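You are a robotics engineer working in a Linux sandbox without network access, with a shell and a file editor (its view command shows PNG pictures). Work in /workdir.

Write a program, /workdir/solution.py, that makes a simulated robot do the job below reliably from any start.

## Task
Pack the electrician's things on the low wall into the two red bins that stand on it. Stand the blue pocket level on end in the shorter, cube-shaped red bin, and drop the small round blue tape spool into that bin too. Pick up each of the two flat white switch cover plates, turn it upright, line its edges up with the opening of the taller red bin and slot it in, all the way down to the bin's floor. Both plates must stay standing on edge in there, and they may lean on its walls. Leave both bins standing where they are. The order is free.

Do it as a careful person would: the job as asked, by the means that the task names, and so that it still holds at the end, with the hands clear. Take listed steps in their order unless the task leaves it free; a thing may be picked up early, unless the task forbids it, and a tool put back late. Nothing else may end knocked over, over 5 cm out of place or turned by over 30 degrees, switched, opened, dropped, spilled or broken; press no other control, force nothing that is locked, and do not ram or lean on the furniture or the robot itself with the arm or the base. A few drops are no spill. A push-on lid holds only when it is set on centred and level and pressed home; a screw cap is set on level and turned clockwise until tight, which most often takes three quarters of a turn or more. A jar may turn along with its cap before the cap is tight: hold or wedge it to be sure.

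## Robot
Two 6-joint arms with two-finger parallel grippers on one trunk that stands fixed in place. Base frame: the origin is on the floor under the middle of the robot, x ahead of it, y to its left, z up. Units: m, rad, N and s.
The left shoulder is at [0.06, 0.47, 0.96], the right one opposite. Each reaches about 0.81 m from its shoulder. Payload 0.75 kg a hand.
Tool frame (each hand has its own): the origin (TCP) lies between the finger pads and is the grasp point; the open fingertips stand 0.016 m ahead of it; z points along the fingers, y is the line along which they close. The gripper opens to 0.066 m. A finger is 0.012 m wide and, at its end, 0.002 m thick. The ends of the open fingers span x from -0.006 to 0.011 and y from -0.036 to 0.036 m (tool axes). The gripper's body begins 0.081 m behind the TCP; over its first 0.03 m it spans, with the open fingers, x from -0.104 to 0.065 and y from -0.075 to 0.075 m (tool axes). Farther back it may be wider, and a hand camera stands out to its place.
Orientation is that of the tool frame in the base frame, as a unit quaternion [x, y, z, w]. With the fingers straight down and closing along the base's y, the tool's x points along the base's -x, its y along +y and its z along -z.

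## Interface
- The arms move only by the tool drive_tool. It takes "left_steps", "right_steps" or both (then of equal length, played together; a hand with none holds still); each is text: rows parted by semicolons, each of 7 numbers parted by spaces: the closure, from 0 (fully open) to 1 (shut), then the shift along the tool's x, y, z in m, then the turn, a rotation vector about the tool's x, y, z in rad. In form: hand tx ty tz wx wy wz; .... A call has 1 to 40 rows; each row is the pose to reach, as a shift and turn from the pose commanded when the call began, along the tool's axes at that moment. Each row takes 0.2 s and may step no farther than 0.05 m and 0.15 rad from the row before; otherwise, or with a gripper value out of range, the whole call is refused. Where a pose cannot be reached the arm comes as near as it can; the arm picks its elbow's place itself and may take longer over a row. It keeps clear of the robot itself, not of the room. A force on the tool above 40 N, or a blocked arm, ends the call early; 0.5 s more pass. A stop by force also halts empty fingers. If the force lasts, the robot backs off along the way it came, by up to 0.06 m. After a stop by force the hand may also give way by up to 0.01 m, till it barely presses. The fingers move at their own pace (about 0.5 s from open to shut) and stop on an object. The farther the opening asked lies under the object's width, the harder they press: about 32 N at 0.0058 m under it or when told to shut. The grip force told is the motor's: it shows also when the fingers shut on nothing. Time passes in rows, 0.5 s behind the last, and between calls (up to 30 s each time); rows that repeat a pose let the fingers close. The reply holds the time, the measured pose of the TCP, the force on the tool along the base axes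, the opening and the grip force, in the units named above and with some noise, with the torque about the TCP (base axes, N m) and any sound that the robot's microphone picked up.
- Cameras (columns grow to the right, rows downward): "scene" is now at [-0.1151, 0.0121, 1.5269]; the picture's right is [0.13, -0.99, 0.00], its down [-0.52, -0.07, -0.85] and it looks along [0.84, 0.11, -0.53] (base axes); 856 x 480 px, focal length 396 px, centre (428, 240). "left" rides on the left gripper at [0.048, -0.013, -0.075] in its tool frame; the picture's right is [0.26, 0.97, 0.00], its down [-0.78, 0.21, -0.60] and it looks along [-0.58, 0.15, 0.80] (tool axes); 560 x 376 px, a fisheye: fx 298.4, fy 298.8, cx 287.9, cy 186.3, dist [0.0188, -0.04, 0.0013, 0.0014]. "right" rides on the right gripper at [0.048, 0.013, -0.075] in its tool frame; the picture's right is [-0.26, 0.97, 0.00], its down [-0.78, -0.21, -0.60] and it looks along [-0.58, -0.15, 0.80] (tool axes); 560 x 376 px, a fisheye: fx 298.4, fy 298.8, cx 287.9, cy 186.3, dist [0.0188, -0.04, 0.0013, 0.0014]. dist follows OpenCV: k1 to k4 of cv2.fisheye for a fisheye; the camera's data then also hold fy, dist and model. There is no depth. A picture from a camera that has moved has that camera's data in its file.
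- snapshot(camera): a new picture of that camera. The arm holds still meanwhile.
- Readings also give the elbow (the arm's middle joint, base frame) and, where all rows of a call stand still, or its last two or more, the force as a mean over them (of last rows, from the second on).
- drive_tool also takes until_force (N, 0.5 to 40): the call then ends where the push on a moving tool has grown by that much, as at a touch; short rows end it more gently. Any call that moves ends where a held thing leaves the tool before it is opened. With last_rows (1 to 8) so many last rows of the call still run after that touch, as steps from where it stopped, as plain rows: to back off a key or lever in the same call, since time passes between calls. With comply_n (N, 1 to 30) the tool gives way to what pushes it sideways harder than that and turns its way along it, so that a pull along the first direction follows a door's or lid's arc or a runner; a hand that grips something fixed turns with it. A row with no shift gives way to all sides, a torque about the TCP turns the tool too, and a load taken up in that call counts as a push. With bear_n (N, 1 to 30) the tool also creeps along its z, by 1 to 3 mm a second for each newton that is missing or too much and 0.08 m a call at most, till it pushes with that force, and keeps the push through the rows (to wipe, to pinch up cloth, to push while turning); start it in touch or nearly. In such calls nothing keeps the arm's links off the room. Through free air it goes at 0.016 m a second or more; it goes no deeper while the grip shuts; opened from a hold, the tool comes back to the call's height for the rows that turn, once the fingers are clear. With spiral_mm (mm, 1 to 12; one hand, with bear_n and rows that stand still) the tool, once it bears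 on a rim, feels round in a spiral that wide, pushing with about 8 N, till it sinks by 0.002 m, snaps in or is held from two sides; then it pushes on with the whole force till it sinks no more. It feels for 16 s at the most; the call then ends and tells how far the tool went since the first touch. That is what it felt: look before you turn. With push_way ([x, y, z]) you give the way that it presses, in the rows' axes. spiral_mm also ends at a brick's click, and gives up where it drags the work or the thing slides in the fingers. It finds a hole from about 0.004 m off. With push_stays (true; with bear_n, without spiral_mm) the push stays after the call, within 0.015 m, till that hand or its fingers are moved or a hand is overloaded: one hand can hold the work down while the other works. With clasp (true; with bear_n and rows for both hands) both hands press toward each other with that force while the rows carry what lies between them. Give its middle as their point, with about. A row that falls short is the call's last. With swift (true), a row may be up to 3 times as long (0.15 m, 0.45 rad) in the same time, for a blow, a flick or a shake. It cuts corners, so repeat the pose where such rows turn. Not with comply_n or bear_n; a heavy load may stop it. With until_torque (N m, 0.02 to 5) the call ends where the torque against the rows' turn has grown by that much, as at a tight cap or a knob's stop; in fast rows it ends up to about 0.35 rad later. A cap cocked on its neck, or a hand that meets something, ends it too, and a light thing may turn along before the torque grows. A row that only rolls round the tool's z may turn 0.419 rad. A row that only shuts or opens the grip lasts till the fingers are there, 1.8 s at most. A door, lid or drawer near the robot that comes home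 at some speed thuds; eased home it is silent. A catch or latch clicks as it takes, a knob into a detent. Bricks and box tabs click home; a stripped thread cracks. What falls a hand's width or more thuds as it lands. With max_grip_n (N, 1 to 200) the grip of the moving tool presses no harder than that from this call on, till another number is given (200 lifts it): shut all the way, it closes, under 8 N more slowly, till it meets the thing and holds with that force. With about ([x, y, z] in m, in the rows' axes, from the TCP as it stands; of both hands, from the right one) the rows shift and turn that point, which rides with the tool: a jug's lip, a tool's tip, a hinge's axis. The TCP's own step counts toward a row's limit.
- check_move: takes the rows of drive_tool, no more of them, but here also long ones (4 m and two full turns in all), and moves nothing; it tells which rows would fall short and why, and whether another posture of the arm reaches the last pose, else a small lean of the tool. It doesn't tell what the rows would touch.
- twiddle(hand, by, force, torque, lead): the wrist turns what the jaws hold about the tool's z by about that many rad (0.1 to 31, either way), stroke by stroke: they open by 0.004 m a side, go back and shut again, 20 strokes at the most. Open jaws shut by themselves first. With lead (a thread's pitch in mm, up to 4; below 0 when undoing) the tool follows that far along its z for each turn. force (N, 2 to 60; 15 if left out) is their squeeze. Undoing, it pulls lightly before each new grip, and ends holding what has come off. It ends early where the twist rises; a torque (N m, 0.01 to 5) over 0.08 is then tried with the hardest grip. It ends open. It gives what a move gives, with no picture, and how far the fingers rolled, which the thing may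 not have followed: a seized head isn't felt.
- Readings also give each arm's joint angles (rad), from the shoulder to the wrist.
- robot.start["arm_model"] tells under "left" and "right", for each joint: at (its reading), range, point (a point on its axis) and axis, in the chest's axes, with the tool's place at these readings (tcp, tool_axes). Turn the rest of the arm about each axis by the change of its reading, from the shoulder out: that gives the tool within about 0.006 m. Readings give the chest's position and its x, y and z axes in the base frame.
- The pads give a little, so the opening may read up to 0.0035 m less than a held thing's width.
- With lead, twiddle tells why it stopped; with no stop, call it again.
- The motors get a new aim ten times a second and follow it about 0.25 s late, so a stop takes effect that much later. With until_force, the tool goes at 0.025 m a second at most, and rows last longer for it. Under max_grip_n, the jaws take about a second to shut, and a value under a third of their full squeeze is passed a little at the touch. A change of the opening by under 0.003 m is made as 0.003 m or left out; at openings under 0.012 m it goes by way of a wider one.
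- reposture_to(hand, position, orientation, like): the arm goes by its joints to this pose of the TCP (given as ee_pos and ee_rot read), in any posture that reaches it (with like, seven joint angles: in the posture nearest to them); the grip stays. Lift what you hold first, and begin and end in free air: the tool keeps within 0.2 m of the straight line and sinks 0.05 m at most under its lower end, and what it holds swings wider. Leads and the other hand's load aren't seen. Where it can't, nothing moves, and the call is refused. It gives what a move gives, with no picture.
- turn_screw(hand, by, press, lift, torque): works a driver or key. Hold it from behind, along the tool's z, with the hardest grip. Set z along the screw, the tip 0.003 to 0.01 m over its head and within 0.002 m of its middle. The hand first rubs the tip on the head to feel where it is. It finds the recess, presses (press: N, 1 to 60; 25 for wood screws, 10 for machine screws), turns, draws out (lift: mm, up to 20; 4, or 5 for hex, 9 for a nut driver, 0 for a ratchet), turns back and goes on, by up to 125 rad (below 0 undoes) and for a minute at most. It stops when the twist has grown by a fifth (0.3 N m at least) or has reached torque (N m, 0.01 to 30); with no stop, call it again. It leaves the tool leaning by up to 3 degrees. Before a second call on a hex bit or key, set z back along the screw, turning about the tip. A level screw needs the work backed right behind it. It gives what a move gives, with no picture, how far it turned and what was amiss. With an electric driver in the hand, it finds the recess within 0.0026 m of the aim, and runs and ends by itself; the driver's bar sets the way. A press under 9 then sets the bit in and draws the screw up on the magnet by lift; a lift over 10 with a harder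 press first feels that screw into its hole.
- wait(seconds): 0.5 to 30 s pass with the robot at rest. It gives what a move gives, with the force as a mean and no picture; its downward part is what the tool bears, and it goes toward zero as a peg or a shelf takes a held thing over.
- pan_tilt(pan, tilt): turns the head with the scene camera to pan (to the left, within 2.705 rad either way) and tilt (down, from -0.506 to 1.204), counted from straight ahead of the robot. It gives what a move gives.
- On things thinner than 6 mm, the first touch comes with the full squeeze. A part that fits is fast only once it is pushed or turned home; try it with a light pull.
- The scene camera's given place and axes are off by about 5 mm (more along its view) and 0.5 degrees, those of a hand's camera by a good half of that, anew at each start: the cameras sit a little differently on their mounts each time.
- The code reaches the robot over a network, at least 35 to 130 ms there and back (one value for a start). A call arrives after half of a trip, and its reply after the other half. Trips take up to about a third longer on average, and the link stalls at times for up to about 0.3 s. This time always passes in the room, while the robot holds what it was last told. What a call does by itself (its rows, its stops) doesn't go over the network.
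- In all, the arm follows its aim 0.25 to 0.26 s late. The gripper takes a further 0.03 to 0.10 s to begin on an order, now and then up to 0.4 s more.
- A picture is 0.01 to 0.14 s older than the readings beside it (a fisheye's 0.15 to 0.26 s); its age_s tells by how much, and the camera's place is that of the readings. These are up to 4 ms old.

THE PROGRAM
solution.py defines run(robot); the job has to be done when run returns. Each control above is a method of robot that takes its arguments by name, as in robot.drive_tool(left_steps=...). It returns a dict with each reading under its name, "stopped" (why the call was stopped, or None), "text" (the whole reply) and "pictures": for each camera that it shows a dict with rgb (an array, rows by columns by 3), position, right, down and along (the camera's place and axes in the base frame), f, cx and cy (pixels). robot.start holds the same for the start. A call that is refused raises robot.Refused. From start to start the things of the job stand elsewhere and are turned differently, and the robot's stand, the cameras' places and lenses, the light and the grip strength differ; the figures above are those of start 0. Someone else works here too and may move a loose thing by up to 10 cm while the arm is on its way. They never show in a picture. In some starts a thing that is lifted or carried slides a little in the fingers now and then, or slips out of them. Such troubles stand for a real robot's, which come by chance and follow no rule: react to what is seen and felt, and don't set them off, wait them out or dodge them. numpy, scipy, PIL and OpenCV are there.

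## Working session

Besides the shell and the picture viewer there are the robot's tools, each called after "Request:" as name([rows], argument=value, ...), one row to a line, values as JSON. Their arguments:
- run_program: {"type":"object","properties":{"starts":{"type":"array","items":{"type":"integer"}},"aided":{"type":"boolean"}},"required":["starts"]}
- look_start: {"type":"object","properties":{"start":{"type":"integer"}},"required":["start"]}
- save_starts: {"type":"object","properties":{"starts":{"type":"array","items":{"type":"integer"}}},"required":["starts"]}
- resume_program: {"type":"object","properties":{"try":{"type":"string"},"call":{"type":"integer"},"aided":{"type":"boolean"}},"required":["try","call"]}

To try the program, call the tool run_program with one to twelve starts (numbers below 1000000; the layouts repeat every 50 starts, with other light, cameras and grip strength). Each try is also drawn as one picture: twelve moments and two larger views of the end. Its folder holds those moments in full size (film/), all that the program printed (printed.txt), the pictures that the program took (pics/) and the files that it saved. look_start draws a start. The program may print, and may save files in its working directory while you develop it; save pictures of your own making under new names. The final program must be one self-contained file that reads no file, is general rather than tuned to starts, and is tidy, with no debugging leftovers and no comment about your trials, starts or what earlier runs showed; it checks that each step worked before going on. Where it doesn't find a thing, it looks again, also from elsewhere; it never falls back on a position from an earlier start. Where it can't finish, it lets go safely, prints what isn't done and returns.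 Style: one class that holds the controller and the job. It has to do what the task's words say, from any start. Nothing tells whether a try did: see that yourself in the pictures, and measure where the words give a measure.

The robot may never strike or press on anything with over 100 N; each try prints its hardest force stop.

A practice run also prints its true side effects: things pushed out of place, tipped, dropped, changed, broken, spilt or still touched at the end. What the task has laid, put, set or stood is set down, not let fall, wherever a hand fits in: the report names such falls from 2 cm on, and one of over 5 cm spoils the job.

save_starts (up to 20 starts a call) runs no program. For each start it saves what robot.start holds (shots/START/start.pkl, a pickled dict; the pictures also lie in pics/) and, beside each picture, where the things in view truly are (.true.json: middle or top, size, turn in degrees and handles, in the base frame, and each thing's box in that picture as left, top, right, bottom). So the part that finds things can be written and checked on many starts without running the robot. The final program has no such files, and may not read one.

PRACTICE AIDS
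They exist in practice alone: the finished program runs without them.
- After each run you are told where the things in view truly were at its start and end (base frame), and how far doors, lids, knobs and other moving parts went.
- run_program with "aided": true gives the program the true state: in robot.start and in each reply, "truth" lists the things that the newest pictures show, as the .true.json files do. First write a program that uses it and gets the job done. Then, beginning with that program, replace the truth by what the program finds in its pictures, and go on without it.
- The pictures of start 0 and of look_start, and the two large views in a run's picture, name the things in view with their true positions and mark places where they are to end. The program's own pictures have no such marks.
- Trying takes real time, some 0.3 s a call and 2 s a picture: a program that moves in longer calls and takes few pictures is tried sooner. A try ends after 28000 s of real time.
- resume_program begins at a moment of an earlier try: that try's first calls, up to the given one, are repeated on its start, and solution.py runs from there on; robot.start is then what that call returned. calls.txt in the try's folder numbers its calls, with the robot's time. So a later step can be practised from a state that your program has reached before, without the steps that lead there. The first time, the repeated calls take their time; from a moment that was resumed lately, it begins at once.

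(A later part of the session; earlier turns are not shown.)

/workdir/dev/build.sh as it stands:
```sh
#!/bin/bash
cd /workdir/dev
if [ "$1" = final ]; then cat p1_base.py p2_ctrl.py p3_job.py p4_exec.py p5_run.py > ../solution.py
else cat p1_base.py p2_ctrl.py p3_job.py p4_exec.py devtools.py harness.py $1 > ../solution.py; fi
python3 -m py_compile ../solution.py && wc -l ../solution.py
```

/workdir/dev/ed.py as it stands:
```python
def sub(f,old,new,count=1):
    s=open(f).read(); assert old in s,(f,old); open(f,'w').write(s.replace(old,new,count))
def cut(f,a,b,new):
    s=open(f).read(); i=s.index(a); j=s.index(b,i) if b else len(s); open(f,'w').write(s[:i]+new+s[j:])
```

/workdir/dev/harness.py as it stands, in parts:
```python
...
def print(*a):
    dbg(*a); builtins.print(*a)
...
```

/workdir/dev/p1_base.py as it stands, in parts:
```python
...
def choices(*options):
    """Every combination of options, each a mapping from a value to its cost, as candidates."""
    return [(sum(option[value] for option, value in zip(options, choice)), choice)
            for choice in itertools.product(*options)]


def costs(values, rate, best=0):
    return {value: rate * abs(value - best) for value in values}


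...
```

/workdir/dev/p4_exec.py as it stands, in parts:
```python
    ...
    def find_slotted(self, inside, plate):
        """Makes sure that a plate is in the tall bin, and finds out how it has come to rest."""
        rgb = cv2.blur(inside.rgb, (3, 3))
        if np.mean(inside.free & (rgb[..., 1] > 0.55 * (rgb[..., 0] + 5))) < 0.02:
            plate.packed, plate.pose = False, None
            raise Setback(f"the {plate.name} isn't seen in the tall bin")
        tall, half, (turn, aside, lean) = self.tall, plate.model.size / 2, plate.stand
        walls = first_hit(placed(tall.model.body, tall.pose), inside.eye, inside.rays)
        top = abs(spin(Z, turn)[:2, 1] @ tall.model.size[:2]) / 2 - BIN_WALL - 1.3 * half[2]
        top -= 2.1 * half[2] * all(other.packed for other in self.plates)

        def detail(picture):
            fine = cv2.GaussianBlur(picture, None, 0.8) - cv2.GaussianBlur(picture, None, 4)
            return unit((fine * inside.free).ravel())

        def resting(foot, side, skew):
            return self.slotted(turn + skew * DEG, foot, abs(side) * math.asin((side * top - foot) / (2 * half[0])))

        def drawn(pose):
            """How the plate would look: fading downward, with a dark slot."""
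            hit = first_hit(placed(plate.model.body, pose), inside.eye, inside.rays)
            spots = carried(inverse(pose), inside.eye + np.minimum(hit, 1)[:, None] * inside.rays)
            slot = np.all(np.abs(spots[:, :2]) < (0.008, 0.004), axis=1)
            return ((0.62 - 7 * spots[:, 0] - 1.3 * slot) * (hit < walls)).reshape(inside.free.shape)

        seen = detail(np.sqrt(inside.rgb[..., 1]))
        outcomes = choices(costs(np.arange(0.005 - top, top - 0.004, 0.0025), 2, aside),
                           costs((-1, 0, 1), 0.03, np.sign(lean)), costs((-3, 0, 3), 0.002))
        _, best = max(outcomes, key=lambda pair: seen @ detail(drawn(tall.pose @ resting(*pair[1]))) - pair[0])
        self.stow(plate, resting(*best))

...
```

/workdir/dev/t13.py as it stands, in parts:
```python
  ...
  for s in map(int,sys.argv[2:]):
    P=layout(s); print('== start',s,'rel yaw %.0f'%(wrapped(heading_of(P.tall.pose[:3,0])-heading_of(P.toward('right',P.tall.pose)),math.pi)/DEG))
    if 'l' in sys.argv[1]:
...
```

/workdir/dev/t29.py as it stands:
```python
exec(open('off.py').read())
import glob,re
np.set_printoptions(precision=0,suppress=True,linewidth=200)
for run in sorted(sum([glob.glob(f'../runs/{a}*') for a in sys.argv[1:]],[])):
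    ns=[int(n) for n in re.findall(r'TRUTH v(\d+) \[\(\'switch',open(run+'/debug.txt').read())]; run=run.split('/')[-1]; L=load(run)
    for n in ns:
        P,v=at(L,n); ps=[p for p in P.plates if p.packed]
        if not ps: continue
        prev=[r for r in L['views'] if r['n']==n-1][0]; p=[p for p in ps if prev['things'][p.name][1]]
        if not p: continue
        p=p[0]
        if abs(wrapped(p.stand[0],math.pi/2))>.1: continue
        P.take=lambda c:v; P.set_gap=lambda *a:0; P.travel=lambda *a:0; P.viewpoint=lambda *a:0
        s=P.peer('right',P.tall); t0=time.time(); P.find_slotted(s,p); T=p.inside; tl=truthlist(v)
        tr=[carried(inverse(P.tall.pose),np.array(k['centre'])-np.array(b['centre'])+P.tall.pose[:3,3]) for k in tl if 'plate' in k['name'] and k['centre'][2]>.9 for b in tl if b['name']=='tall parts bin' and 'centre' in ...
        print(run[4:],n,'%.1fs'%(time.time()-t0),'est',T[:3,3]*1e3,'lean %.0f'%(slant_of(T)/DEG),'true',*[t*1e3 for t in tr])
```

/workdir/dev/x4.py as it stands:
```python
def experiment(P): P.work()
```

```bash
cd /workdir/dev; python3 - <<'EOF'
exec(open('ed.py').read())
f='p4_exec.py'
cut(f,'        outcomes = choices(costs(np.arange(0.005','        _, best = max','''        skews = costs((-3, 0, 3), 0.002)
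        outcomes = choices(costs(aside + np.linspace(-0.0125, 0.0125, 11), 3, aside), costs((-1, 0, 1), 0.04, np.sign(lean)), skews)
        for side in (-1, 1):
            outcomes += choices({side * (0.004 - top): 0.03, side * (0.009 - top): 0.03}, {side: 0}, skews)
''')
sub(f,'''        top -= 2.1 * half[2] * all(other.packed for other in self.plates)
''','''        stacked = 2.1 * half[2] * all(other.packed for other in self.plates)
''')
sub(f,'math.asin((side * top - foot)','math.asin((side * (top - stacked) - foot)')
EOF
./build.sh x4.py; python3 t29.py 020 021 | grep -E "start(10|11|5|1) "; python3 t13.py l $(seq 0 29) | tr '\n' ' ' | sed 's/== start/\n/g; s/  */ /g; s/rel yaw [-0-9]*//; s/[0-9.]*s //g' | python3 -c "
import sys,re
for l in sys.stdin: print(re.sub(r'\[ ?-?[0-9.]+ +-?[0-9.]+ +(-?[0-9.]+) +\S+ +\S+ +\S+ ?\]',r'q2=\1',l.rstrip())[:170])"
```

```text
1927 ../solution.py
start1 42 0.1s est [ 0. 23. -8.] lean 14 true [ 0. 24. -7.]
start1 63 0.1s est [-1. 19. -8.] lean 13 true [ 0. 24. -7.] [-4. 18. -7.]
start10 64 0.1s est [ 0.  8. -6.] lean 0 true [-5.  8. -6.]
start10 89 0.1s est [ -0.  -2. -15.] lean 32 true [ -4.  -5. -15.] [ -3.   2. -15.]
start11 58 0.1s est [  0.   4. -17.] lean 35 true [ 0. 19. -8.]
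start11 83 0.1s est [  0.  13. -10.] lean 19 true [ 1. 21. -8.] [-2. 13. -8.]
start5 57 0.1s est [  0.  -2. -15.] lean 32 true [  2.  -5. -15.] [  2.   1. -15.]

 0  level up 0.035 tilt 15 cam -1.0 cl 0.014 q q2=0.86 stand cl 0.017 q2=1.93 spool tilt 38 cl 0.011 q2=1.01 drop ('0.005', array([-10.88, 8.81, 49.5 ]), 30, array([-0.04
 1 rel yaw 85 level up 0.025 tilt 30 cam -0.9 cl 0.013 q q2=0.8 stand cl 0.013 q2=1.65 RELAY (np.float64(0.010253608790743718), array([ 0.88, 0.81, 0.94, -0.76, 1.05, 1.2
 2 rel yaw -55 level up 0.035 tilt 15 cam -1.0 cl 0.012 q q2=0.8 stand cl 0.017 q2=1.91 spool tilt 30 cl 0.011 q2=1.02 drop ('0.005', array([ -8.81, -10.88, 49.5 ]), 30, 
 3 rel yaw -15 level up 0.025 tilt 30 cam -0.9 cl 0.013 q q2=0.81 stand cl 0.013 q2=1.71 spool tilt 30 cl 0.011 q2=1.03 drop ('0.005', array([-10.88, 8.81, 49.5 ]), 30, a
 4 rel yaw 67 level up 0.025 tilt 30 cam -0.9 cl 0.013 q q2=1.13 stand cl 0.013 q2=0.9 RELAY (np.float64(0.011499999999999955), array([ 0.73, 0.78, 0.87, -0.34, 1.09, 0.7
 5 rel yaw 82 level up 0.035 tilt 15 cam -1.0 cl 0.012 q q2=0.8 stand cl 0.017 q2=1.93 spool tilt 20 cl 0.012 q2=0.88 drop ('0.006', array([ 8.81, 10.88, 49.5 ]), 20, arr
 6 rel yaw -33 level up 0.035 tilt 15 cam -1.0 cl 0.012 q q2=0.73 stand cl 0.017 q2=1.81 spool tilt 20 cl 0.012 q2=0.91 drop ('0.006', array([ 8.81, 10.88, 49.5 ]), 20, a
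 7 rel yaw 67 level up 0.035 tilt 15 cam -1.0 cl 0.012 q q2=0.76 stand cl 0.017 q2=1.61 spool tilt 38 cl 0.011 q2=1.04 drop ('0.006', array([ 8.81, 10.88, 49.5 ]), 30, ar
 8 rel yaw -58 level up 0.025 tilt 30 cam -0.9 cl 0.013 q q2=0.82 stand cl 0.013 q2=1.8 spool tilt 30 cl 0.011 q2=1.06 drop ('0.006', array([ -8.81, -10.88, 49.5 ]), 30, 
 9 rel yaw -51 level up 0.035 tilt 15 cam -1.0 cl 0.012 q q2=1.18 stand cl 0.017 q2=1.26 spool tilt 38 cl 0.011 q2=1.03 drop ('0.005', array([ 8.81, 10.88, 49.5 ]), 30, a
 10 rel yaw 55 level up 0.045 tilt 0 cam -1.0 cl 0.013 q q2=0.85 stand cl 0.009 q2=2.06 spool tilt 20 cl 0.012 q2=1. drop ('0.005', array([10.88, -8.81, 41.5 ]), 10, arra
 11 rel yaw 40 level up 0.025 tilt 30 cam -0.9 cl 0.013 q q2=0.78 stand cl 0.013 q2=1.71 spool tilt 38 cl 0.010 q2=1.16 drop ('0.005', array([10.88, -8.81, 41.5 ]), 10, a
 12 rel yaw 85 level up 0.045 tilt 0 cam -1.0 cl 0.010 q q2=1.03 stand cl 0.009 q2=1.84 spool tilt 20 cl 0.012 q2=0.82 drop ('0.005', array([10.88, -8.81, 49.5 ]), 20, ar
 13 rel yaw -52 level up 0.035 tilt 15 cam -1.0 cl 0.012 q q2=0.74 stand cl 0.017 q2=1.91 spool tilt 38 cl 0.011 q2=1.1 drop ('0.005', array([ -8.81, -10.88, 49.5 ]), 30,
 14 rel yaw 82 level up 0.035 tilt 15 cam -1.0 cl 0.014 q q2=0.78 stand cl 0.017 q2=0.5 spool tilt 20 cl 0.012 q2=0.89 drop ('0.006', array([10.88, -8.81, 49.5 ]), 20, ar
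 15 rel yaw 57 level up 0.025 tilt 30 cam -0.9 cl 0.013 q q2=1.12 stand cl 0.013 q2=0.64 spool tilt 38 cl 0.011 q2=1.02 drop ('0.006', array([10.88, -8.81, 49.5 ]), 30, a
 16 rel yaw -15 level up 0.025 tilt 30 cam -0.9 cl 0.011 q q2=0.96 stand cl 0.013 q2=1.73 spool tilt 45 cl 0.010 q2=1.02 drop ('0.006', array([ -8.81, -10.88, 49.5 ]), 30
 17 rel yaw -29 level up 0.025 tilt 30 cam -0.9 cl 0.013 q q2=0.85 stand cl 0.013 q2=1.61 spool tilt 45 cl 0.010 q2=0.99 drop ('0.006', array([ -8.81, -10.88, 49.5 ]), 30
 18 rel yaw -48 level up 0.035 tilt 15 cam -1.0 cl 0.014 q q2=1.31 stand cl 0.017 q2=1.57 spool tilt 20 cl 0.011 q2=0.98 drop ('0.006', array([ -8.81, -10.88, 49.5 ]), 20
 19 rel yaw -55 level up 0.035 tilt 15 cam -1.0 cl 0.014 q q2=1.21 stand cl 0.017 q2=1.29 spool tilt 38 cl 0.010 q2=1.05 drop ('0.006', array([ -8.81, -10.88, 49.5 ]), 30
 20 rel yaw 66 level up 0.025 tilt 30 cam -0.9 cl 0.012 q q2=0.85 stand cl 0.013 q2=0.77 spool tilt 30 cl 0.011 q2=1.07 drop ('0.006', array([ -8.81, -10.88, 49.5 ]), 20,
 21 rel yaw 13 level up 0.035 tilt 15 cam -1.0 cl 0.010 q q2=1.06 stand cl 0.017 q2=1.93 spool tilt 20 cl 0.011 q2=0.84 drop ('0.005', array([ -8.81, -10.88, 49.5 ]), 20,
 22 rel yaw 76 level up 0.025 tilt 30 cam -0.9 cl 0.013 q q2=0.84 stand cl 0.013 q2=1.64 spool tilt 30 cl 0.011 q2=0.93 drop ('0.006', array([-10.88, 8.81, 49.5 ]), 30, a
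 23 rel yaw 49 level up 0.060 tilt 0 cam -1.0 cl 0.013 q q2=0.82 stand cl 0.017 q2=1.61 spool tilt 45 cl 0.010 q2=1.1 drop ('0.005', array([-10.88, 8.81, 49.5 ]), 40, arr
 24 rel yaw 1 level up 0.035 tilt 15 cam -1.0 cl 0.009 q q2=0.83 stand cl 0.017 q2=1.09 spool tilt 30 cl 0.011 q2=0.87 drop ('0.005', array([-10.88, 8.81, 41.5 ]), 10, ar
 25 rel yaw 7 level up 0.025 tilt 15 cam -1.0 cl 0.012 q q2=1.15 stand cl 0.010 q2=0.98 spool tilt 10 cl 0.013 q2=0.76 drop ('0.006', array([10.88, 8.81, 49.5 ]), 10, arr
 26 rel yaw -65 level up 0.035 tilt 0 cam -1.0 cl 0.010 q q2=1. stand cl 0.007 q2=2.15 spool tilt 20 cl 0.012 q2=0.94 drop ('0.005', array([-10.88, -8.81, 49.5 ]), 0, arr
 27 rel yaw 10 level up 0.025 tilt 30 cam -0.9 cl 0.011 q q2=0.8 stand cl 0.013 q2=1.71 spool tilt 20 cl 0.012 q2=0.85 drop ('0.006', array([ 8.81, 10.88, 49.5 ]), 20, ar
 28 rel yaw 57 level up 0.025 tilt 30 cam -0.9 cl 0.013 q q2=1.64 stand cl 0.013 q2=1.64 spool tilt 30 cl 0.011 q2=1.32 drop ('0.006', array([ 8.81, 10.88, 49.5 ]), 30, a
 29 rel yaw -88 level up 0.025 tilt 30 cam -0.9 cl 0.013 q q2=1.19 stand cl 0.013 q2=1.29 spool tilt 20 cl 0.012 q2=0.91 drop ('0.006', array([ 8.81, 10.88, 49.5 ]), 20, 
```

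```bash
cd /workdir; ls; ls dev; wc -l dev/p*.py solution.py; cat dev/build.sh; cat dev/sum.sh; cat dev/show.sh
```

```text
__pycache__
dev
pics
runs
shots
solution.py
start0
bak
build.sh
devtools.py
e1.py
e2.py
e3.py
ed.py
harness.py
lean2.py
lean3.py
lean4.py
lean_sim.py
lib.py
off.py
p1_base.py
p2_ctrl.py
p3_job.py
p4_exec.py
p4_old.py
p5_run.py
sheet.py
show.sh
sum.sh
t1.py
t10.py
t11.py
t12.py
t13.py
t14.py
t15.py
t16.py
t17.py
t18.py
t19.py
t2.py
t20.py
t21.py
t22.py
t23.py
t24.py
t25.py
t26.py
t27.py
t28.py
t29.py
t3.py
t4.py
t5.py
t6.py
t7.py
t8.py
t9.py
track.py
vis.py
x1.py
x2.py
x3.py
x4.py
   412 dev/p1_base.py
   606 dev/p2_ctrl.py
   299 dev/p3_job.py
   495 dev/p4_exec.py
   339 dev/p4_old.py
     4 dev/p5_run.py
  1927 solution.py
  4082 total
#!/bin/bash
cd /workdir/dev
if [ "$1" = final ]; then cat p1_base.py p2_ctrl.py p3_job.py p4_exec.py p5_run.py > ../solution.py
else cat p1_base.py p2_ctrl.py p3_job.py p4_exec.py devtools.py harness.py $1 > ../solution.py; fi
python3 -m py_compile ../solution.py && wc -l ../solution.py
#!/bin/bash
# slotting outcomes of runs
for d in "$@"; do echo "== $(basename $d)"; grep -E "TRUTH.*switch|SLOTTED|Setback|RECONS|STOP|REFUSED|Trace|Error" $d/debug.txt | sed "s/'switch c', //g; s/('tall par'/(bin/; s/  */ /g" | uniq | head -${N:-14} | cut -c1-${W:-150}; done
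#!/bin/bash
# events of a run
for d in "$@"; do echo "=== $d"; grep -E "Setback|STOP|RECONS|SOUND|Trace|Error|File|SPOOL|SLOTTED|TRUTH|release|calls|None|AUDIT|Not done|REFUSED|LEVEL" /workdir/runs/$d/debug.txt | cut -c1-${W:-200}; done
```

```bash
cd /workdir/dev; cat p1_base.py p2_ctrl.py
```

```text
"""Packs the level, the tape spool and both cover plates into the two red bins.

One Kalman filter holds the places of the things together with the errors of the cameras'
mounts and of the arms' joints. It is fed by fitting the things' outlines to the pictures.
Every grasp and path is chosen by a search over a model of the hands and the things.
"""
import itertools
import math
from contextlib import suppress
from functools import lru_cache, partial
from types import SimpleNamespace as Record

import cv2
import numpy as np
from scipy.ndimage import gaussian_filter1d
from scipy.spatial import ConvexHull
from scipy.spatial.transform import Rotation

HANDS = ("left", "right")
DEG = math.pi / 180
X, Y, Z = np.eye(3)
WALL_TOP, WALL_WIDTH = 0.872, 0.116
BIN_FLOOR, BIN_WALL = 0.004, 0.003
FULL_GAP = 0.066
FINGERTIP = np.array([0.003, 0.0, 0.016])
CAMERA = np.array([0.048, 0.0, -0.075])
HEAD_TURNS = ((0, 0.75), (0.35, 0.85), (-0.35, 0.85), (0, 0.6))
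WOOD = np.array([100.0, 82.0, 63.0])


# ---------------------------------------------------------------- rigid motions

def frame(position=(0, 0, 0), turn=(0, 0, 0)):
    """A pose from a position and a rotation vector."""
    pose = np.eye(4)
    pose[:3, :3] = cv2.Rodrigues(np.array(turn, float))[0]
    pose[:3, 3] = position
    return pose


def spin(axis, angle):
    return frame(turn=axis * angle)


def turn_of(pose):
    return Rotation.from_matrix(pose[:3, :3]).as_rotvec()


def inverse(pose):
    result = np.eye(4)
    result[:3, :3] = pose[:3, :3].T
    result[:3, 3] = -pose[:3, 3] @ pose[:3, :3]
    return result


def carried(pose, points):
    return points @ pose[:3, :3].T + pose[:3, 3]


def between(a, b, share):
    step = inverse(a) @ b
    return a @ frame(step[:3, 3] * share, turn_of(step) * share)


def apart(a, b):
    """Distance and angle between two poses."""
    cosine = (np.sum(a[:3, :3] * b[:3, :3]) - 1) / 2
    return np.linalg.norm(a[:3, 3] - b[:3, 3]), math.acos(max(-1.0, min(1.0, cosine)))


def subdivided(poses, step, turn):
    """The poses with others put between them, at most step and turn apart."""
    path = [poses[0]]
    for a, b in zip(poses, poses[1:]):
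        distance, angle = apart(a, b)
        count = max(1, math.ceil(max(distance / step, angle / turn)))
        path += [between(a, b, k / count) for k in range(1, count)] + [b]
    return path


def pointing(heading, tilt, roll=0.0):
    """Fingers tilted from straight down toward a heading; with no roll the camera is below."""
    return spin(Z, heading) @ spin(Y, math.pi - tilt) @ spin(Z, roll)


def hanging(heading):
    """A thing's long axis straight down, with its width toward a heading."""
    return spin(Z, heading - math.pi / 2) @ spin(Y, math.pi / 2)


def heading_of(vector):
    return math.atan2(vector[1], vector[0])


def slant_of(pose):
    """How far a thing's long axis is from upright."""
    return math.acos(min(1.0, abs(pose[2, 0])))


def other_hand(hand):
    return HANDS[hand == "left"]


def wrapped(angle, period=2 * math.pi):
    return (angle + period / 2) % period - period / 2


def unit(vectors):
    return vectors / (np.linalg.norm(vectors, axis=-1, keepdims=True) + 1e-12)


# ---------------------------------------------------------------- solids

def box(low, high):
    return np.array(list(itertools.product(*zip(low, high))), float)


def ring(length, width, radius, z, steps=4):
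    """Points round a rectangle with rounded corners."""
    points = []
    for k, (sx, sy) in enumerate(((1, 1), (-1, 1), (-1, -1), (1, -1))):
        for angle in np.linspace(k, k + 1, steps) * math.pi / 2:
            points.append([sx * (length / 2 - radius) + radius * math.cos(angle),
                           sy * (width / 2 - radius) + radius * math.sin(angle), z])
    return np.array(points)


def solid(corners, spacing=0.007):
    """A convex solid, as its faces' planes and points along its edges."""
    hull = ConvexHull(corners)
    planes = np.unique(hull.equations.round(6), axis=0)
    touches = np.abs(corners @ planes[:, :3].T + planes[:, 3]) < 1e-5
    points = [corners[hull.vertices]]
    for i, j in itertools.combinations(hull.vertices, 2):
        if np.sum(touches[i] & touches[j]) >= 2:
            count = int(np.linalg.norm(corners[i] - corners[j]) / spacing) + 2
            points.append(np.linspace(corners[i], corners[j], count)[1:-1])
    return Record(points=np.vstack(points), planes=planes, counts=[len(planes)])


def joined(solids):
    return Record(points=np.vstack([s.points for s in solids]),
                  planes=np.vstack([s.planes for s in solids]),
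                  counts=[n for s in solids for n in s.counts])


def placed(body, pose):
    normals = body.planes[:, :3] @ pose[:3, :3].T
    planes = np.column_stack([normals, body.planes[:, 3] - normals @ pose[:3, 3]])
    return Record(points=carried(pose, body.points), planes=planes, counts=body.counts)


def firsts(body):
    return np.cumsum([0] + body.counts[:-1])


def clearance(a, b, limit=0.06):
    """About the distance between two bodies, up to limit; below zero where they overlap."""
    least = limit
    for one, other in ((a, b), (b, a)):
        low, high = other.points.min(0) - limit, other.points.max(0) + limit
        near = one.points[np.all((one.points > low) & (one.points < high), axis=1)]
        if len(near):
            heights = other.planes[:, :3] @ near.T + other.planes[:, 3:]
            least = min(least, min(part.max(0).min() for part in np.split(heights, firsts(other)[1:])))
    return least


def room(body, poses, obstacles, needed=-1.0, limit=0.02):
    """The least clearance of a body over some poses; it stops looking once under needed."""
    least = limit
    for pose in poses:
        least = min(least, clearance(placed(body, pose), obstacles, limit))
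        if least <= needed:
            break
    return least


def first_hit(body, origin, rays, swell=0.0):
    """How far each ray runs till it meets the body, grown by swell."""
    height = (body.planes[:, :3] @ origin + body.planes[:, 3] - swell)[:, None]
    slope = body.planes[:, :3] @ rays.T + 1e-12
    run = -height / slope
    enters = np.maximum.reduceat(np.where(slope < 0, run, -np.inf), firsts(body))
    leaves = np.minimum.reduceat(np.where(slope > 0, run, np.inf), firsts(body))
    return np.where((enters < leaves) & (enters > 0), enters, np.inf).min(0)


def bin_model(length, width, height):
    low, high = -height / 2, height / 2
    skins = [np.vstack([ring(length - 0.017, width - 0.017, 0.006, low),
                        ring(length - 0.010, width - 0.010, 0.009, low + 0.0035),
                        ring(length, width, 0.009, high - 0.004)]),
             np.vstack([ring(length + 0.006, width + 0.006, 0.012, z) for z in (high - 0.004, high - 0.001)])]
    half = np.array([length, width]) / 2
    parts = [box([*(0.006 - half), low], [*(half - 0.006), low + BIN_FLOOR])]
    for axis, side in itertools.product((0, 1), (-1, 1)):
        corners = []
        for z, outer, inner in ((low, -0.005, -0.005 - BIN_WALL), (high, 0.003, -BIN_WALL)):
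            for out, along in itertools.product((outer, inner), (-1, 1)):
                corner = [0, 0, z]
                corner[axis] = side * (half[axis] + out)
                corner[1 - axis] = along * (half[1 - axis] + outer - 0.003)
                corners.append(corner)
        parts.append(np.array(corners))
    return Record(size=np.array([length, width, height]), colour="red", skins=skins,
                  hulls=[solid(skin) for skin in skins], body=joined([solid(part) for part in parts]))


def block_model(length, width, height, radius, colour, grips, squeezes=(200,), steps=2):
    """A thing to pack; grips are the least and the most that the opening reads on it, squeezes the grip's forces in turn."""
    skin = np.vstack([ring(length, width, radius, z, steps) for z in (-height / 2, height / 2)])
    return Record(size=np.array([length, width, height]), colour=colour, grips=grips, squeezes=squeezes,
                  skins=[skin], body=solid(skin))


MODELS = {"tall bin": bin_model(0.098, 0.088, 0.135),
          "cube bin": bin_model(0.100, 0.100, 0.095),
          "level": block_model(0.1695, 0.0315, 0.0215, 0.001, "blue", (0.026, 0.036)),
          "level on its side": block_model(0.1695, 0.0215, 0.0315, 0.001, "blue", (0.016, 0.025)),
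          "spool": block_model(0.052, 0.052, 0.013, 0.0259, "blue", (0.036, 0.056), (5, 20), 6),
          "plate": block_model(0.114, 0.070, 0.0055, 0.0005, "pale", (0.002, 0.008))}

# Slices of a finger: z, x from and to, y from and to (counted from half the opening).
FINGER = ((0.016, -0.003, 0.009, 0.000, 0.002), (-0.030, -0.020, 0.020, 0.003, 0.023),
          (-0.050, -0.027, 0.026, 0.004, 0.026), (-0.075, -0.027, 0.026, 0.005, 0.026))
# The corners between which the hand's camera sees a finger's outline.
FINGER_OUTLINE = np.array([[0.0129, 0.0126, -0.008], [0.0079, 0.0025, 0.016], [0.0079, 0.0001, 0.016],
                           [-0.0017, 0.0, 0.016], [-0.0102, 0.0023, -0.008]])


@lru_cache(maxsize=None)
def fingers_model(millimetres):
    return joined([solid(np.array([[x, side * (millimetres / 2000 + y), z]
                                   for z, x0, x1, y0, y1 in FINGER for x in (x0, x1) for y in (y0, y1)]))
                   for side in (-1, 1)])


@lru_cache(maxsize=None)
def palm_model(hand):
    """The gripper behind its fingers: rail, motor, wrist, the block on its back, the camera."""
    y = -0.013 if hand == "left" else 0.013
    block = np.array([[x, side, z] for side in (-0.026, 0.026)
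                      for x, z in ((-0.100, -0.093), (-0.114, -0.122), (-0.075, -0.139), (-0.060, -0.110))])
    return joined([solid(part) for part in (
        box((-0.020, -0.076, -0.100), (0.017, 0.076, -0.074)),
        box((-0.041, -0.020, -0.140), (0.030, 0.020, -0.086)),
        box((-0.045, -0.045, -0.225), (0.045, 0.045, -0.135)), block,
        box((0.015, y - 0.013, -0.095), (0.065, y + 0.013, -0.072)))])


@lru_cache(maxsize=None)
def hand_model(hand, millimetres):
    return joined([fingers_model(millimetres), palm_model(hand)])


WALL = solid(box((0, -1, -WALL_TOP), (WALL_WIDTH, 1, 0)), 0.012)
LINK = solid(box((-0.04, -0.04, -0.03), (0.04, 0.04, 0.32)), 0.03)


# ---------------------------------------------------------------- pictures

def project(lens, camera, points):
    """Pixels of points in the base frame."""
    local = carried(inverse(camera), points)
    if lens.dist is None:
        return local[:, :2] / np.maximum(local[:, 2:], 1e-3) * lens.focal + lens.centre
    radius = np.hypot(local[:, 0], local[:, 1]) + 1e-12
    angle = np.arctan2(radius, local[:, 2])
    bent = angle * np.polyval([*lens.dist[::-1], 1], np.minimum(angle, 1.4) ** 2)
    return local[:, :2] * (bent / radius)[:, None] * lens.focal + lens.centre


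def rays_of(lens, camera, pixels):
    """Directions of pixels in the base frame."""
    flat = (pixels - lens.centre) / lens.focal
    if lens.dist is None:
        return unit(np.column_stack([flat, np.ones(len(flat))])) @ camera[:3, :3].T
    angle = bent = np.hypot(flat[:, 0], flat[:, 1]) + 1e-12
    for _ in range(8):
        angle = bent / np.polyval([*lens.dist[::-1], 1], angle ** 2)
    return np.column_stack([flat * (np.sin(angle) / bent)[:, None], np.cos(angle)]) @ camera[:3, :3].T


def sampled(image, pixels):
    return cv2.remap(image, pixels.astype(np.float32), None, cv2.INTER_LINEAR)


def ramp(value, low, high):
    return np.clip((value - low) / (high - low), 0, 1)


def likeness(colour, rgb):
    """How much pixels look like a colour, from 0 to 1."""
    total = rgb.sum(-1) + 20
    if colour == "red":
        return ramp((rgb[..., 0] - rgb[..., 1]) / total, 0.18, 0.32)
    if colour == "blue":
        return ramp((rgb[..., 2] - rgb[..., 0]) / total, 0.07, 0.18)
    return ramp(np.abs(rgb[..., 0] - rgb[..., 2]) / total, 0.115, 0.07) * ramp(total, 170, 320)


def tinge(colour, rgb):
    """How much of red or blue is left in pixels, also under a sheen."""
    return rgb @ np.array([1, -2, 1] if colour == "red" else [-1, 0, 1], np.float32) / (rgb.sum(-1) + 20)


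def silhouette(eye, corners, focal):
    """Points along the outline of a convex solid, and the outline's direction at each."""
    sights = corners - eye
    along = unit(sights.mean(0))
    across = unit(np.cross(along, [0.3, 0.9, 0.1]))
    flat = sights @ np.array([across, np.cross(along, across)]).T / np.maximum(sights @ along, 1e-3)[:, None]
    rim = corners[cv2.convexHull(flat.astype(np.float32), returnPoints=False)[:, 0]]
    edges = np.roll(rim, -1, 0) - rim
    middles = rim + edges / 2 - eye
    lengths = focal * np.linalg.norm(np.cross(edges, middles), axis=1) / np.sum(middles ** 2, 1) + 1e-6
    ends = np.cumsum(lengths)
    count = int(np.clip(ends[-1] / 3, 24, 160))
    runs = (np.arange(count) + 0.5) * ends[-1] / count
    k = np.searchsorted(ends, runs)
    return rim[k] + edges[k] * (1 - (ends[k] - runs) / lengths[k])[:, None], unit(edges[k])


def find_edges(view, pixels, normals, colour, reach):
    """Where, along each outward normal, a patch of that colour ends, how plainly, and if there is light to tell."""
    offsets = np.arange(-reach - 4, reach + 4.01, 0.5)
    line = pixels[:, None] + normals[:, None] * offsets[:, None]
    tangents = (normals[:, ::-1] * [1, -1])[:, None]
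    rgb = gaussian_filter1d(sum(sampled(view.image, line + k * tangents) for k in (-1, 0, 1)) / 3, 1.2, axis=1)
    free = sampled(view.free, line) > 0.99
    inside, outside, offsets = rgb[:, 4:-12], rgb[:, 12:-4], offsets[8:-8]
    step = np.linalg.norm(inside - outside, axis=-1) + 1e-6
    brighter = (outside - inside).sum(-1) / ((outside + inside).sum(-1) + 20)
    if colour == "wall":
        score = ramp(brighter, 0.05, 0.3) * ramp(outside.sum(-1), 280, 420)
    elif colour == "dark":
        score = ramp(brighter, 0.03, 0.45)
    elif colour == "pale":
        score = likeness(colour, inside) * ramp(step / (np.linalg.norm(inside, axis=-1) + 10), 0.04, 0.3)
        score *= np.where(brighter > 0, 0.6, 1)
    else:
        within, without = tinge(colour, inside), tinge(colour, outside)
        faint = ramp(within - without, 0.02, 0.08) * ramp(within, 0.0, 0.04) * ramp(without, 0.14, 0.07)
        score = np.maximum(likeness(colour, inside) - likeness(colour, outside), 0.5 * faint * ramp(step, 6, 16))
    score = score * free[:, 2:-14] * free[:, 14:-2]
    fall, way = -np.gradient(rgb, axis=1), (inside - outside) / step[..., None]
    sharpness = np.clip((fall[:, 8:-8] * way).sum(-1) / step, 0, 0.3)
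    best = np.argmax(score * (1 + 2 * sharpness) * np.exp(-0.5 * (offsets / reach) ** 2), axis=1)
    rows, around = np.arange(len(best)), np.arange(-4, 5)
    peak = (fall[rows[:, None], best[:, None] + 8 + around] * way[rows, best][:, None]).sum(-1)
    peak = np.maximum(peak - 0.4 * peak.max(1, keepdims=True), 0) + 1e-9
    lit = inside[:, len(offsets) // 2].sum(-1) > (150 if colour == "pale" else 60)
< truncated lines 354-777 >
...rays @ pose[:3, 2] < math.cos(1.0)
        view.free = cv2.resize(1 - covered.reshape(grid.shape[:2]).astype(np.float32), (width, height))
        if self.wall.pose is not None:
            self.balance(view, pose)
        return view

    def balance(self, view, camera):
        along = camera[1, 3] * (view.camera != "scene") + np.linspace(-0.35, 0.35, 100)
        spots = carried(self.wall.pose, np.array([[x, y, 0] for x in (0.035, 0.06, 0.085) for y in along]))
        pixels = project(view.lens, camera, spots)[None]
        rgb = sampled(view.image, pixels)[sampled(view.free, pixels) > 0.99] + 1
        wood = rgb[(rgb[:, 0] > 1.25 * rgb[:, 2]) & (rgb[:, 0] < 1.45 * rgb[:, 1]) & (rgb[:, 1] > 25)]
        if len(wood) > 40 and camera[2, 3] > WALL_TOP + 0.08:
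            self.gains[view.camera] = WOOD / np.median(wood, axis=0)
        view.image *= np.asarray(self.gains.get(view.camera, 1), np.float32)

    def outline(self, view, camera, thing, pose, others):
        """The points of a thing's outline that the picture should show, with pixels and normals."""
        eye = camera[:3, 3]
        if thing is self.wall:
            edge = inverse(pose) @ [*eye, 1]
            along = edge[1] + np.tan(np.linspace(-1.2, 1.2, 80)) * math.hypot(edge[0], edge[2])
            points = carried(pose, np.outer(along[(np.abs(along) < 0.7) & (edge[0] < -0.012) & (edge[2] > 0)], Y))
            ways, inward = np.tile(Y, (len(points), 1)), X + Z
        else:
            parts = [silhouette(eye, carried(pose, skin), view.lens.focal[0]) for skin in thing.model.skins]
            if len(parts) == 2:
                for k, (points, ways) in enumerate(list(parts)):
                    alone = np.isinf(first_hit(placed(thing.model.hulls[1 - k], pose), eye, unit(points - eye), 0.0004))
                    parts[k] = points[alone], ways[alone]
            points, ways = (np.vstack(part) for part in zip(*parts))
            inward = pose[:3, 3] - points
        pixels = project(view.lens, camera, points)
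        normals = unit(project(view.lens, camera, points + ways * 1e-4) - pixels)[:, ::-1] * [1, -1]
        normals *= -np.sign(np.sum(normals * (project(view.lens, camera, points + inward * 1e-3) - pixels), 1))[:, None]
        shown = (points - eye) @ camera[:3, 2] > 0.02
        if thing.model is MODELS["plate"] and not thing.holder:
            shown &= unit(eye - pose[:3, 3])[2] > 0.35
        if shown.any():
            shown &= sampled(view.free, pixels[:, None] + normals[:, None] * [[-3], [3]]).min(1) > 0.99
            for body in others:
                hit = first_hit(body, eye, unit(points - eye), 0.001)
                shown &= hit > np.linalg.norm(points - eye, axis=1) - 0.004
        return points[shown], pixels[shown], normals[shown]

    def fit(self, view, only=None):
        """Fits the outlines to a picture; gives the new state and how well each thing matches."""
        known = [thing for thing in self.things.values() if thing.pose is not None]
        values, vectors = np.linalg.eigh(self.covariance)
        root = (vectors * np.sqrt(np.maximum(values, 0)))[:, values > 1e-12]
        before = np.array(self.poses_in(view, self.state))
        steps = [np.array(self.poses_in(view, self.state + 1e-3 * way)) @ np.linalg.inv(before) for way in root.T]
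        twists = np.array([np.column_stack([s[:, :3, 3], s[:, [2, 0, 1], [1, 2, 0]]]) for s in steps]).T * 1e3
        amounts, dropped = np.zeros(root.shape[1]), set()
        for stage, widest in enumerate((45, 30, 20, 12, 7, 4, 3, 3)):
            camera, *poses = self.poses_in(view, self.state + root @ amounts)
            bodies = [thing.model and placed(thing.model.body, pose) for thing, pose in zip(known, poses)]
            if camera[2, 3] < WALL_TOP + 0.01:
                bodies[0] = placed(WALL, poses[0])
            slopes, misses, weights, noises, reaches, report = [], [], [], [], [], {}
            for k, (thing, pose) in enumerate(zip(known, poses)):
                if not any(thing is other for other in only) if only else thing.packed and thing is not self.level:
                    continue
                others = [body for j, body in enumerate(bodies) if j != k and body
                          and (j * k == 0 or apart(pose, poses[j])[0] < 0.4)]
                points, pixels, normals = self.outline(view, camera, thing, pose, others)
                report[thing.name] = Record(match=0.0, worst=0.0, shown=0, pixels=pixels, found=pixels[:0])
                if len(points) < 4:
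                    continue
                pull = np.column_stack([np.sum((project(view.lens, camera, points + 1e-5 * axis) - pixels) * normals, 1)
                                        for axis in (X, Y, Z)]) * 1e5
                slope = np.hstack([pull, np.cross(points, pull)]) @ (twists[:, k + 1] - twists[:, 0])
                reach = round(np.clip(2.5 * np.linalg.norm(slope, axis=1).max() + 2, 3, widest))
                miss, plain, lit = find_edges(view, pixels, normals, thing.model.colour if thing.model else "wall", reach)
                noise = np.hypot(0.45, 0.0005 * np.linalg.norm(pull, axis=1))
                good = plain > 0.3
                report[thing.name] = verdict(good * np.exp(-0.5 * (miss / (1.5 * noise)) ** 2), lit | good, unit(pull) @ pose[:3, :2])
                report[thing.name].pixels, report[thing.name].found = pixels, (pixels + normals * miss[:, None])[good]
                if stage == 6 and report[thing.name].match < 0.3:
                    dropped.add(thing.name)
                if thing.name not in dropped:
                    slopes.append(slope[good])
                    misses.append(miss[good] + slope[good] @ amounts)
                    weights.append(plain[good] * min(0.35, 16 / len(points)))
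                    noises.append(noise[good])
                    reaches.append(np.full(good.sum(), reach))
            information = np.eye(len(amounts))
            if not slopes:
                amounts = 0 * amounts
                break
            slope, miss, weight, noise, reach = map(np.concatenate, (slopes, misses, weights, noises, reaches))
            for narrowing in (2, 4, 6, 8):
                scale = np.maximum(reach / narrowing, noise)
                trust = weight / scale ** 2 / (1 + ((miss - slope @ amounts) / (2 * scale)) ** 2) ** 2
                information = np.eye(len(amounts)) + slope.T @ (slope * trust[:, None])
                amounts = np.linalg.solve(information, slope.T @ (trust * miss))
        return Record(state=self.state + root @ amounts, covariance=root @ np.linalg.solve(information, root.T),
                      report=report, surprise=amounts @ amounts)

    def absorb(self, view):
        """Takes what a picture tells into the filter."""
        for hand, arm in self.arms.items():
            moved = min(1.0, np.abs(view.joints[hand] - arm.calibrated_at).max())
            self.blur(self.JOINTS[hand], np.array([0.05, 0.08, 0.1, 0.2, 0.2, 0.2]) * DEG * math.sqrt(moved))
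            arm.calibrated_at = view.joints[hand]
        result = self.fit(view)
        self.state, self.covariance = result.state, result.covariance
        for thing in (thing for thing in self.things.values() if thing.pose is not None):
            thing.pose = self.corrected(thing, self.state)
            self.state[thing.slot] = 0
            if thing.packed and thing is not self.level and self.tall.pose is not None:
                thing.pose = self.tall.pose @ thing.inside
            elif thing is not self.wall and not thing.holder:
                self.doubt(thing, 0.0003, 0.2 * DEG)
        return view

    def sight_fingers(self, hand):
        """Finds how a hand's camera sits on its mount, from where it shows the open fingers."""
        view, slot = self.take(hand), self.MOUNT[hand]
        view.free[:] = 1
        points, ways = [], []
        for side, k in itertools.product((-1, 1), (0, 2, 3)):
            a, b = (FINGER_OUTLINE[k:k + 2] + Y * self.reading[f"{hand}_finger_gap"] / 2) * [1, side, 1]
            points += list(np.linspace(a, b, 12)[1:-1])
            ways += [side * unit(a - b)] * 10
        points, ways = np.array(points), np.array(ways)

        def pixels_at(error, shift=0.0):
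            return project(view.lens, view.mount @ frame(error[:3], error[3:]), points + shift * ways)

        error, prior = np.zeros(6), np.linalg.inv(self.covariance[slot, slot])
        for reach in (25, 20, 12, 8, 5, 3):
            pixels = pixels_at(error)
            normals = unit(pixels_at(error, 1e-4) - pixels)[:, ::-1] * [1, -1]
            miss, plain, _ = find_edges(view, pixels, normals, "dark", reach)
            slope = np.array([np.sum((pixels_at(error + 1e-6 * way) - pixels) * normals, 1) for way in np.eye(6)]).T * 1e6
            miss += slope @ error
            for scale in (reach, reach / 3, reach / 5):
                trust = 0.2 * (plain > 0.2) / scale ** 2 / (1 + ((miss - slope @ error) / scale) ** 2) ** 2
                information = prior + slope.T @ (slope * trust[:, None])
                error = np.linalg.solve(information, slope.T @ (trust * miss))
        if np.mean((plain > 0.2) & (np.abs(miss - slope @ error) < 1)) > 0.7:
            self.state[slot], self.covariance[slot, slot] = error, np.linalg.inv(information)

    def look(self, camera):
        return self.absorb(self.take(camera))

    def trial(self, view, thing, pose, spread):
        """Starts a thing afresh at a pose; tells how well the picture bears that out, and the pose fitted."""
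        self.put(thing, pose, spread, thing.holder)
        result = self.fit(view, [thing])
        seen = result.report[thing.name]
        seen.score = seen.match * seen.shown / (seen.shown + 10) - 0.002 * result.surprise
        seen.pose = self.corrected(thing, result.state)
        return seen

    def choose(self, view, thing, poses, spread):
        """Starts a thing afresh at whichever of some poses the picture bears out best."""
        best = max((self.trial(view, thing, pose, spread) for pose in poses), key=lambda trial: trial.score)
        self.put(thing, best.pose, spread, thing.holder)
        return best

    # ------------------------------------------------------------ finding things

    def find_wall(self, view):
        """The wall's near edge, where its white face meets its darker top."""
        camera = self.poses_in(view, self.state)[0]
        xs, ys = np.arange(0.35, 0.8, 0.002), np.linspace(-0.4, 0.4, 81)
        spots = np.array([[x, y, WALL_TOP] for x in xs for y in ys])
        bright = np.median(sampled(view.image, project(view.lens, camera, spots).reshape(len(xs), -1, 2)).sum(-1), 1)
        edge = xs[np.argmin(gaussian_filter1d(bright, 1.5, order=1))]
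        self.put(self.wall, frame((edge, 0, WALL_TOP)), [0.008, 0, 0, 0, 0, 0])
        self.balance(view, camera)

    def sightings(self, view, model):
        """Poses on the wall at which a model covers a blot of its colour, best first."""
        camera = self.poses_in(view, self.state)[0]
        likely = likeness(model.colour, view.image)
        if model.colour == "pale":
            likely *= ramp(view.image.sum(-1), 270, 360)
        middle, height = self.wall.pose[0, 3] + WALL_WIDTH / 2, WALL_TOP + model.size[2] / 2
        yaws = [0] if model is MODELS["spool"] else np.arange(0, 90 if model is MODELS["cube bin"] else 180, 10) * DEG
        found = []
        for y, yaw in itertools.product(np.arange(-0.75, 0.76, 0.05), yaws):
            pose = frame((middle, y, height), Z * yaw)
            sight = carried(inverse(camera), pose[:3, 3])
            if unit(sight)[2] < 0.65:
                continue
            outline = project(view.lens, camera, carried(pose, np.vstack(model.skins)))
            scores, shifts = blot_match(likely, outline, 22 if view.camera == "scene" else 50)
            if scores.max() < 0.4:
                continue
            rays = rays_of(view.lens, camera, project(view.lens, camera, pose[None, :3, 3]) + shifts)
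            spots = camera[:3, 3] + rays * (height - camera[2, 3]) / rays[:, 2:]
            scores[(np.abs(spots[:, 0] - middle) > WALL_WIDTH / 2) | (np.abs(spots[:, 1] - y) > 0.028)] = 0
            k = np.argmax(scores)
            score = scores[k]
            if model.colour == "pale":
                slot = carried(frame(spots[k], Z * yaw), np.outer([-0.007, 0, 0.007], X))
                score += 0.15 * (1 - sampled(likely, project(view.lens, camera, slot)[None]).mean()) - 0.1
            if score > 0.4:
                found.append((score, frame(spots[k], Z * yaw)))
        return sorted(found, key=lambda pair: -pair[0])

    def offers(self, view, thing, spread):
        """A thing's likeliest places in a picture, each with a score."""
        spots, found = [], []
        for score, pose in self.sightings(view, thing.model):
            if len(spots) < 5 and all(apart(pose, other)[0] > 0.025 for _, other in spots):
                spots.append((score, pose))
        spots += [(0.4, other.was_at) for other in self.loose() if other.model is thing.model and other.was_at is not None]
        for (score, pose), turn in itertools.product(spots, (0, 90 * DEG) if thing is self.tall else (0,)):
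            trial = self.trial(view, thing, pose @ spin(Z, turn), spread)
            if trial.score > (0.35 if score > 0.4 else 0.5):
                found.append((trial.score + score, trial.pose))
        thing.pose = None
        return found

    def taken(self, thing, pose):
        """Whether a place belongs to another thing that looks like this one."""
        body = placed(thing.model.body, pose)
        return any(apart(pose, other.pose)[0] < {"red": 0.08, "pale": 0.06, "blue": 0.03}[thing.model.colour]
                   or thing.model.colour == "blue" and clearance(body, placed(other.model.body, other.pose)) < -0.004
                   for other in self.things.values()
                   if other.model and other.model.colour == thing.model.colour and other.pose is not None
                   and not other.holder)

    def find(self, view, wanted):
        """Finds things anew in a picture; gives those that aren't there."""
        spread = [0.007, 0.005, 0, 0, 0, 5 * DEG]
        for thing in wanted:
            thing.pose = thing.holder = None
        for colour in ("red", "blue", "pale"):
            group = [thing for thing in wanted if thing.model.colour == colour]
            kinds = {id(thing.model): thing for thing in group}
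            offers = {kind: self.offers(view, thing, spread) for kind, thing in kinds.items()}
            ranked = [(*offer, thing) for thing in group for offer in offers[id(thing.model)]]
            for _, pose, thing in sorted(ranked, key=lambda offer: -offer[0]):
                if thing.pose is None and not self.taken(thing, pose):
                    self.put(thing, pose, spread)
        self.absorb(view)
        return [thing for thing in wanted if thing.pose is None]
```

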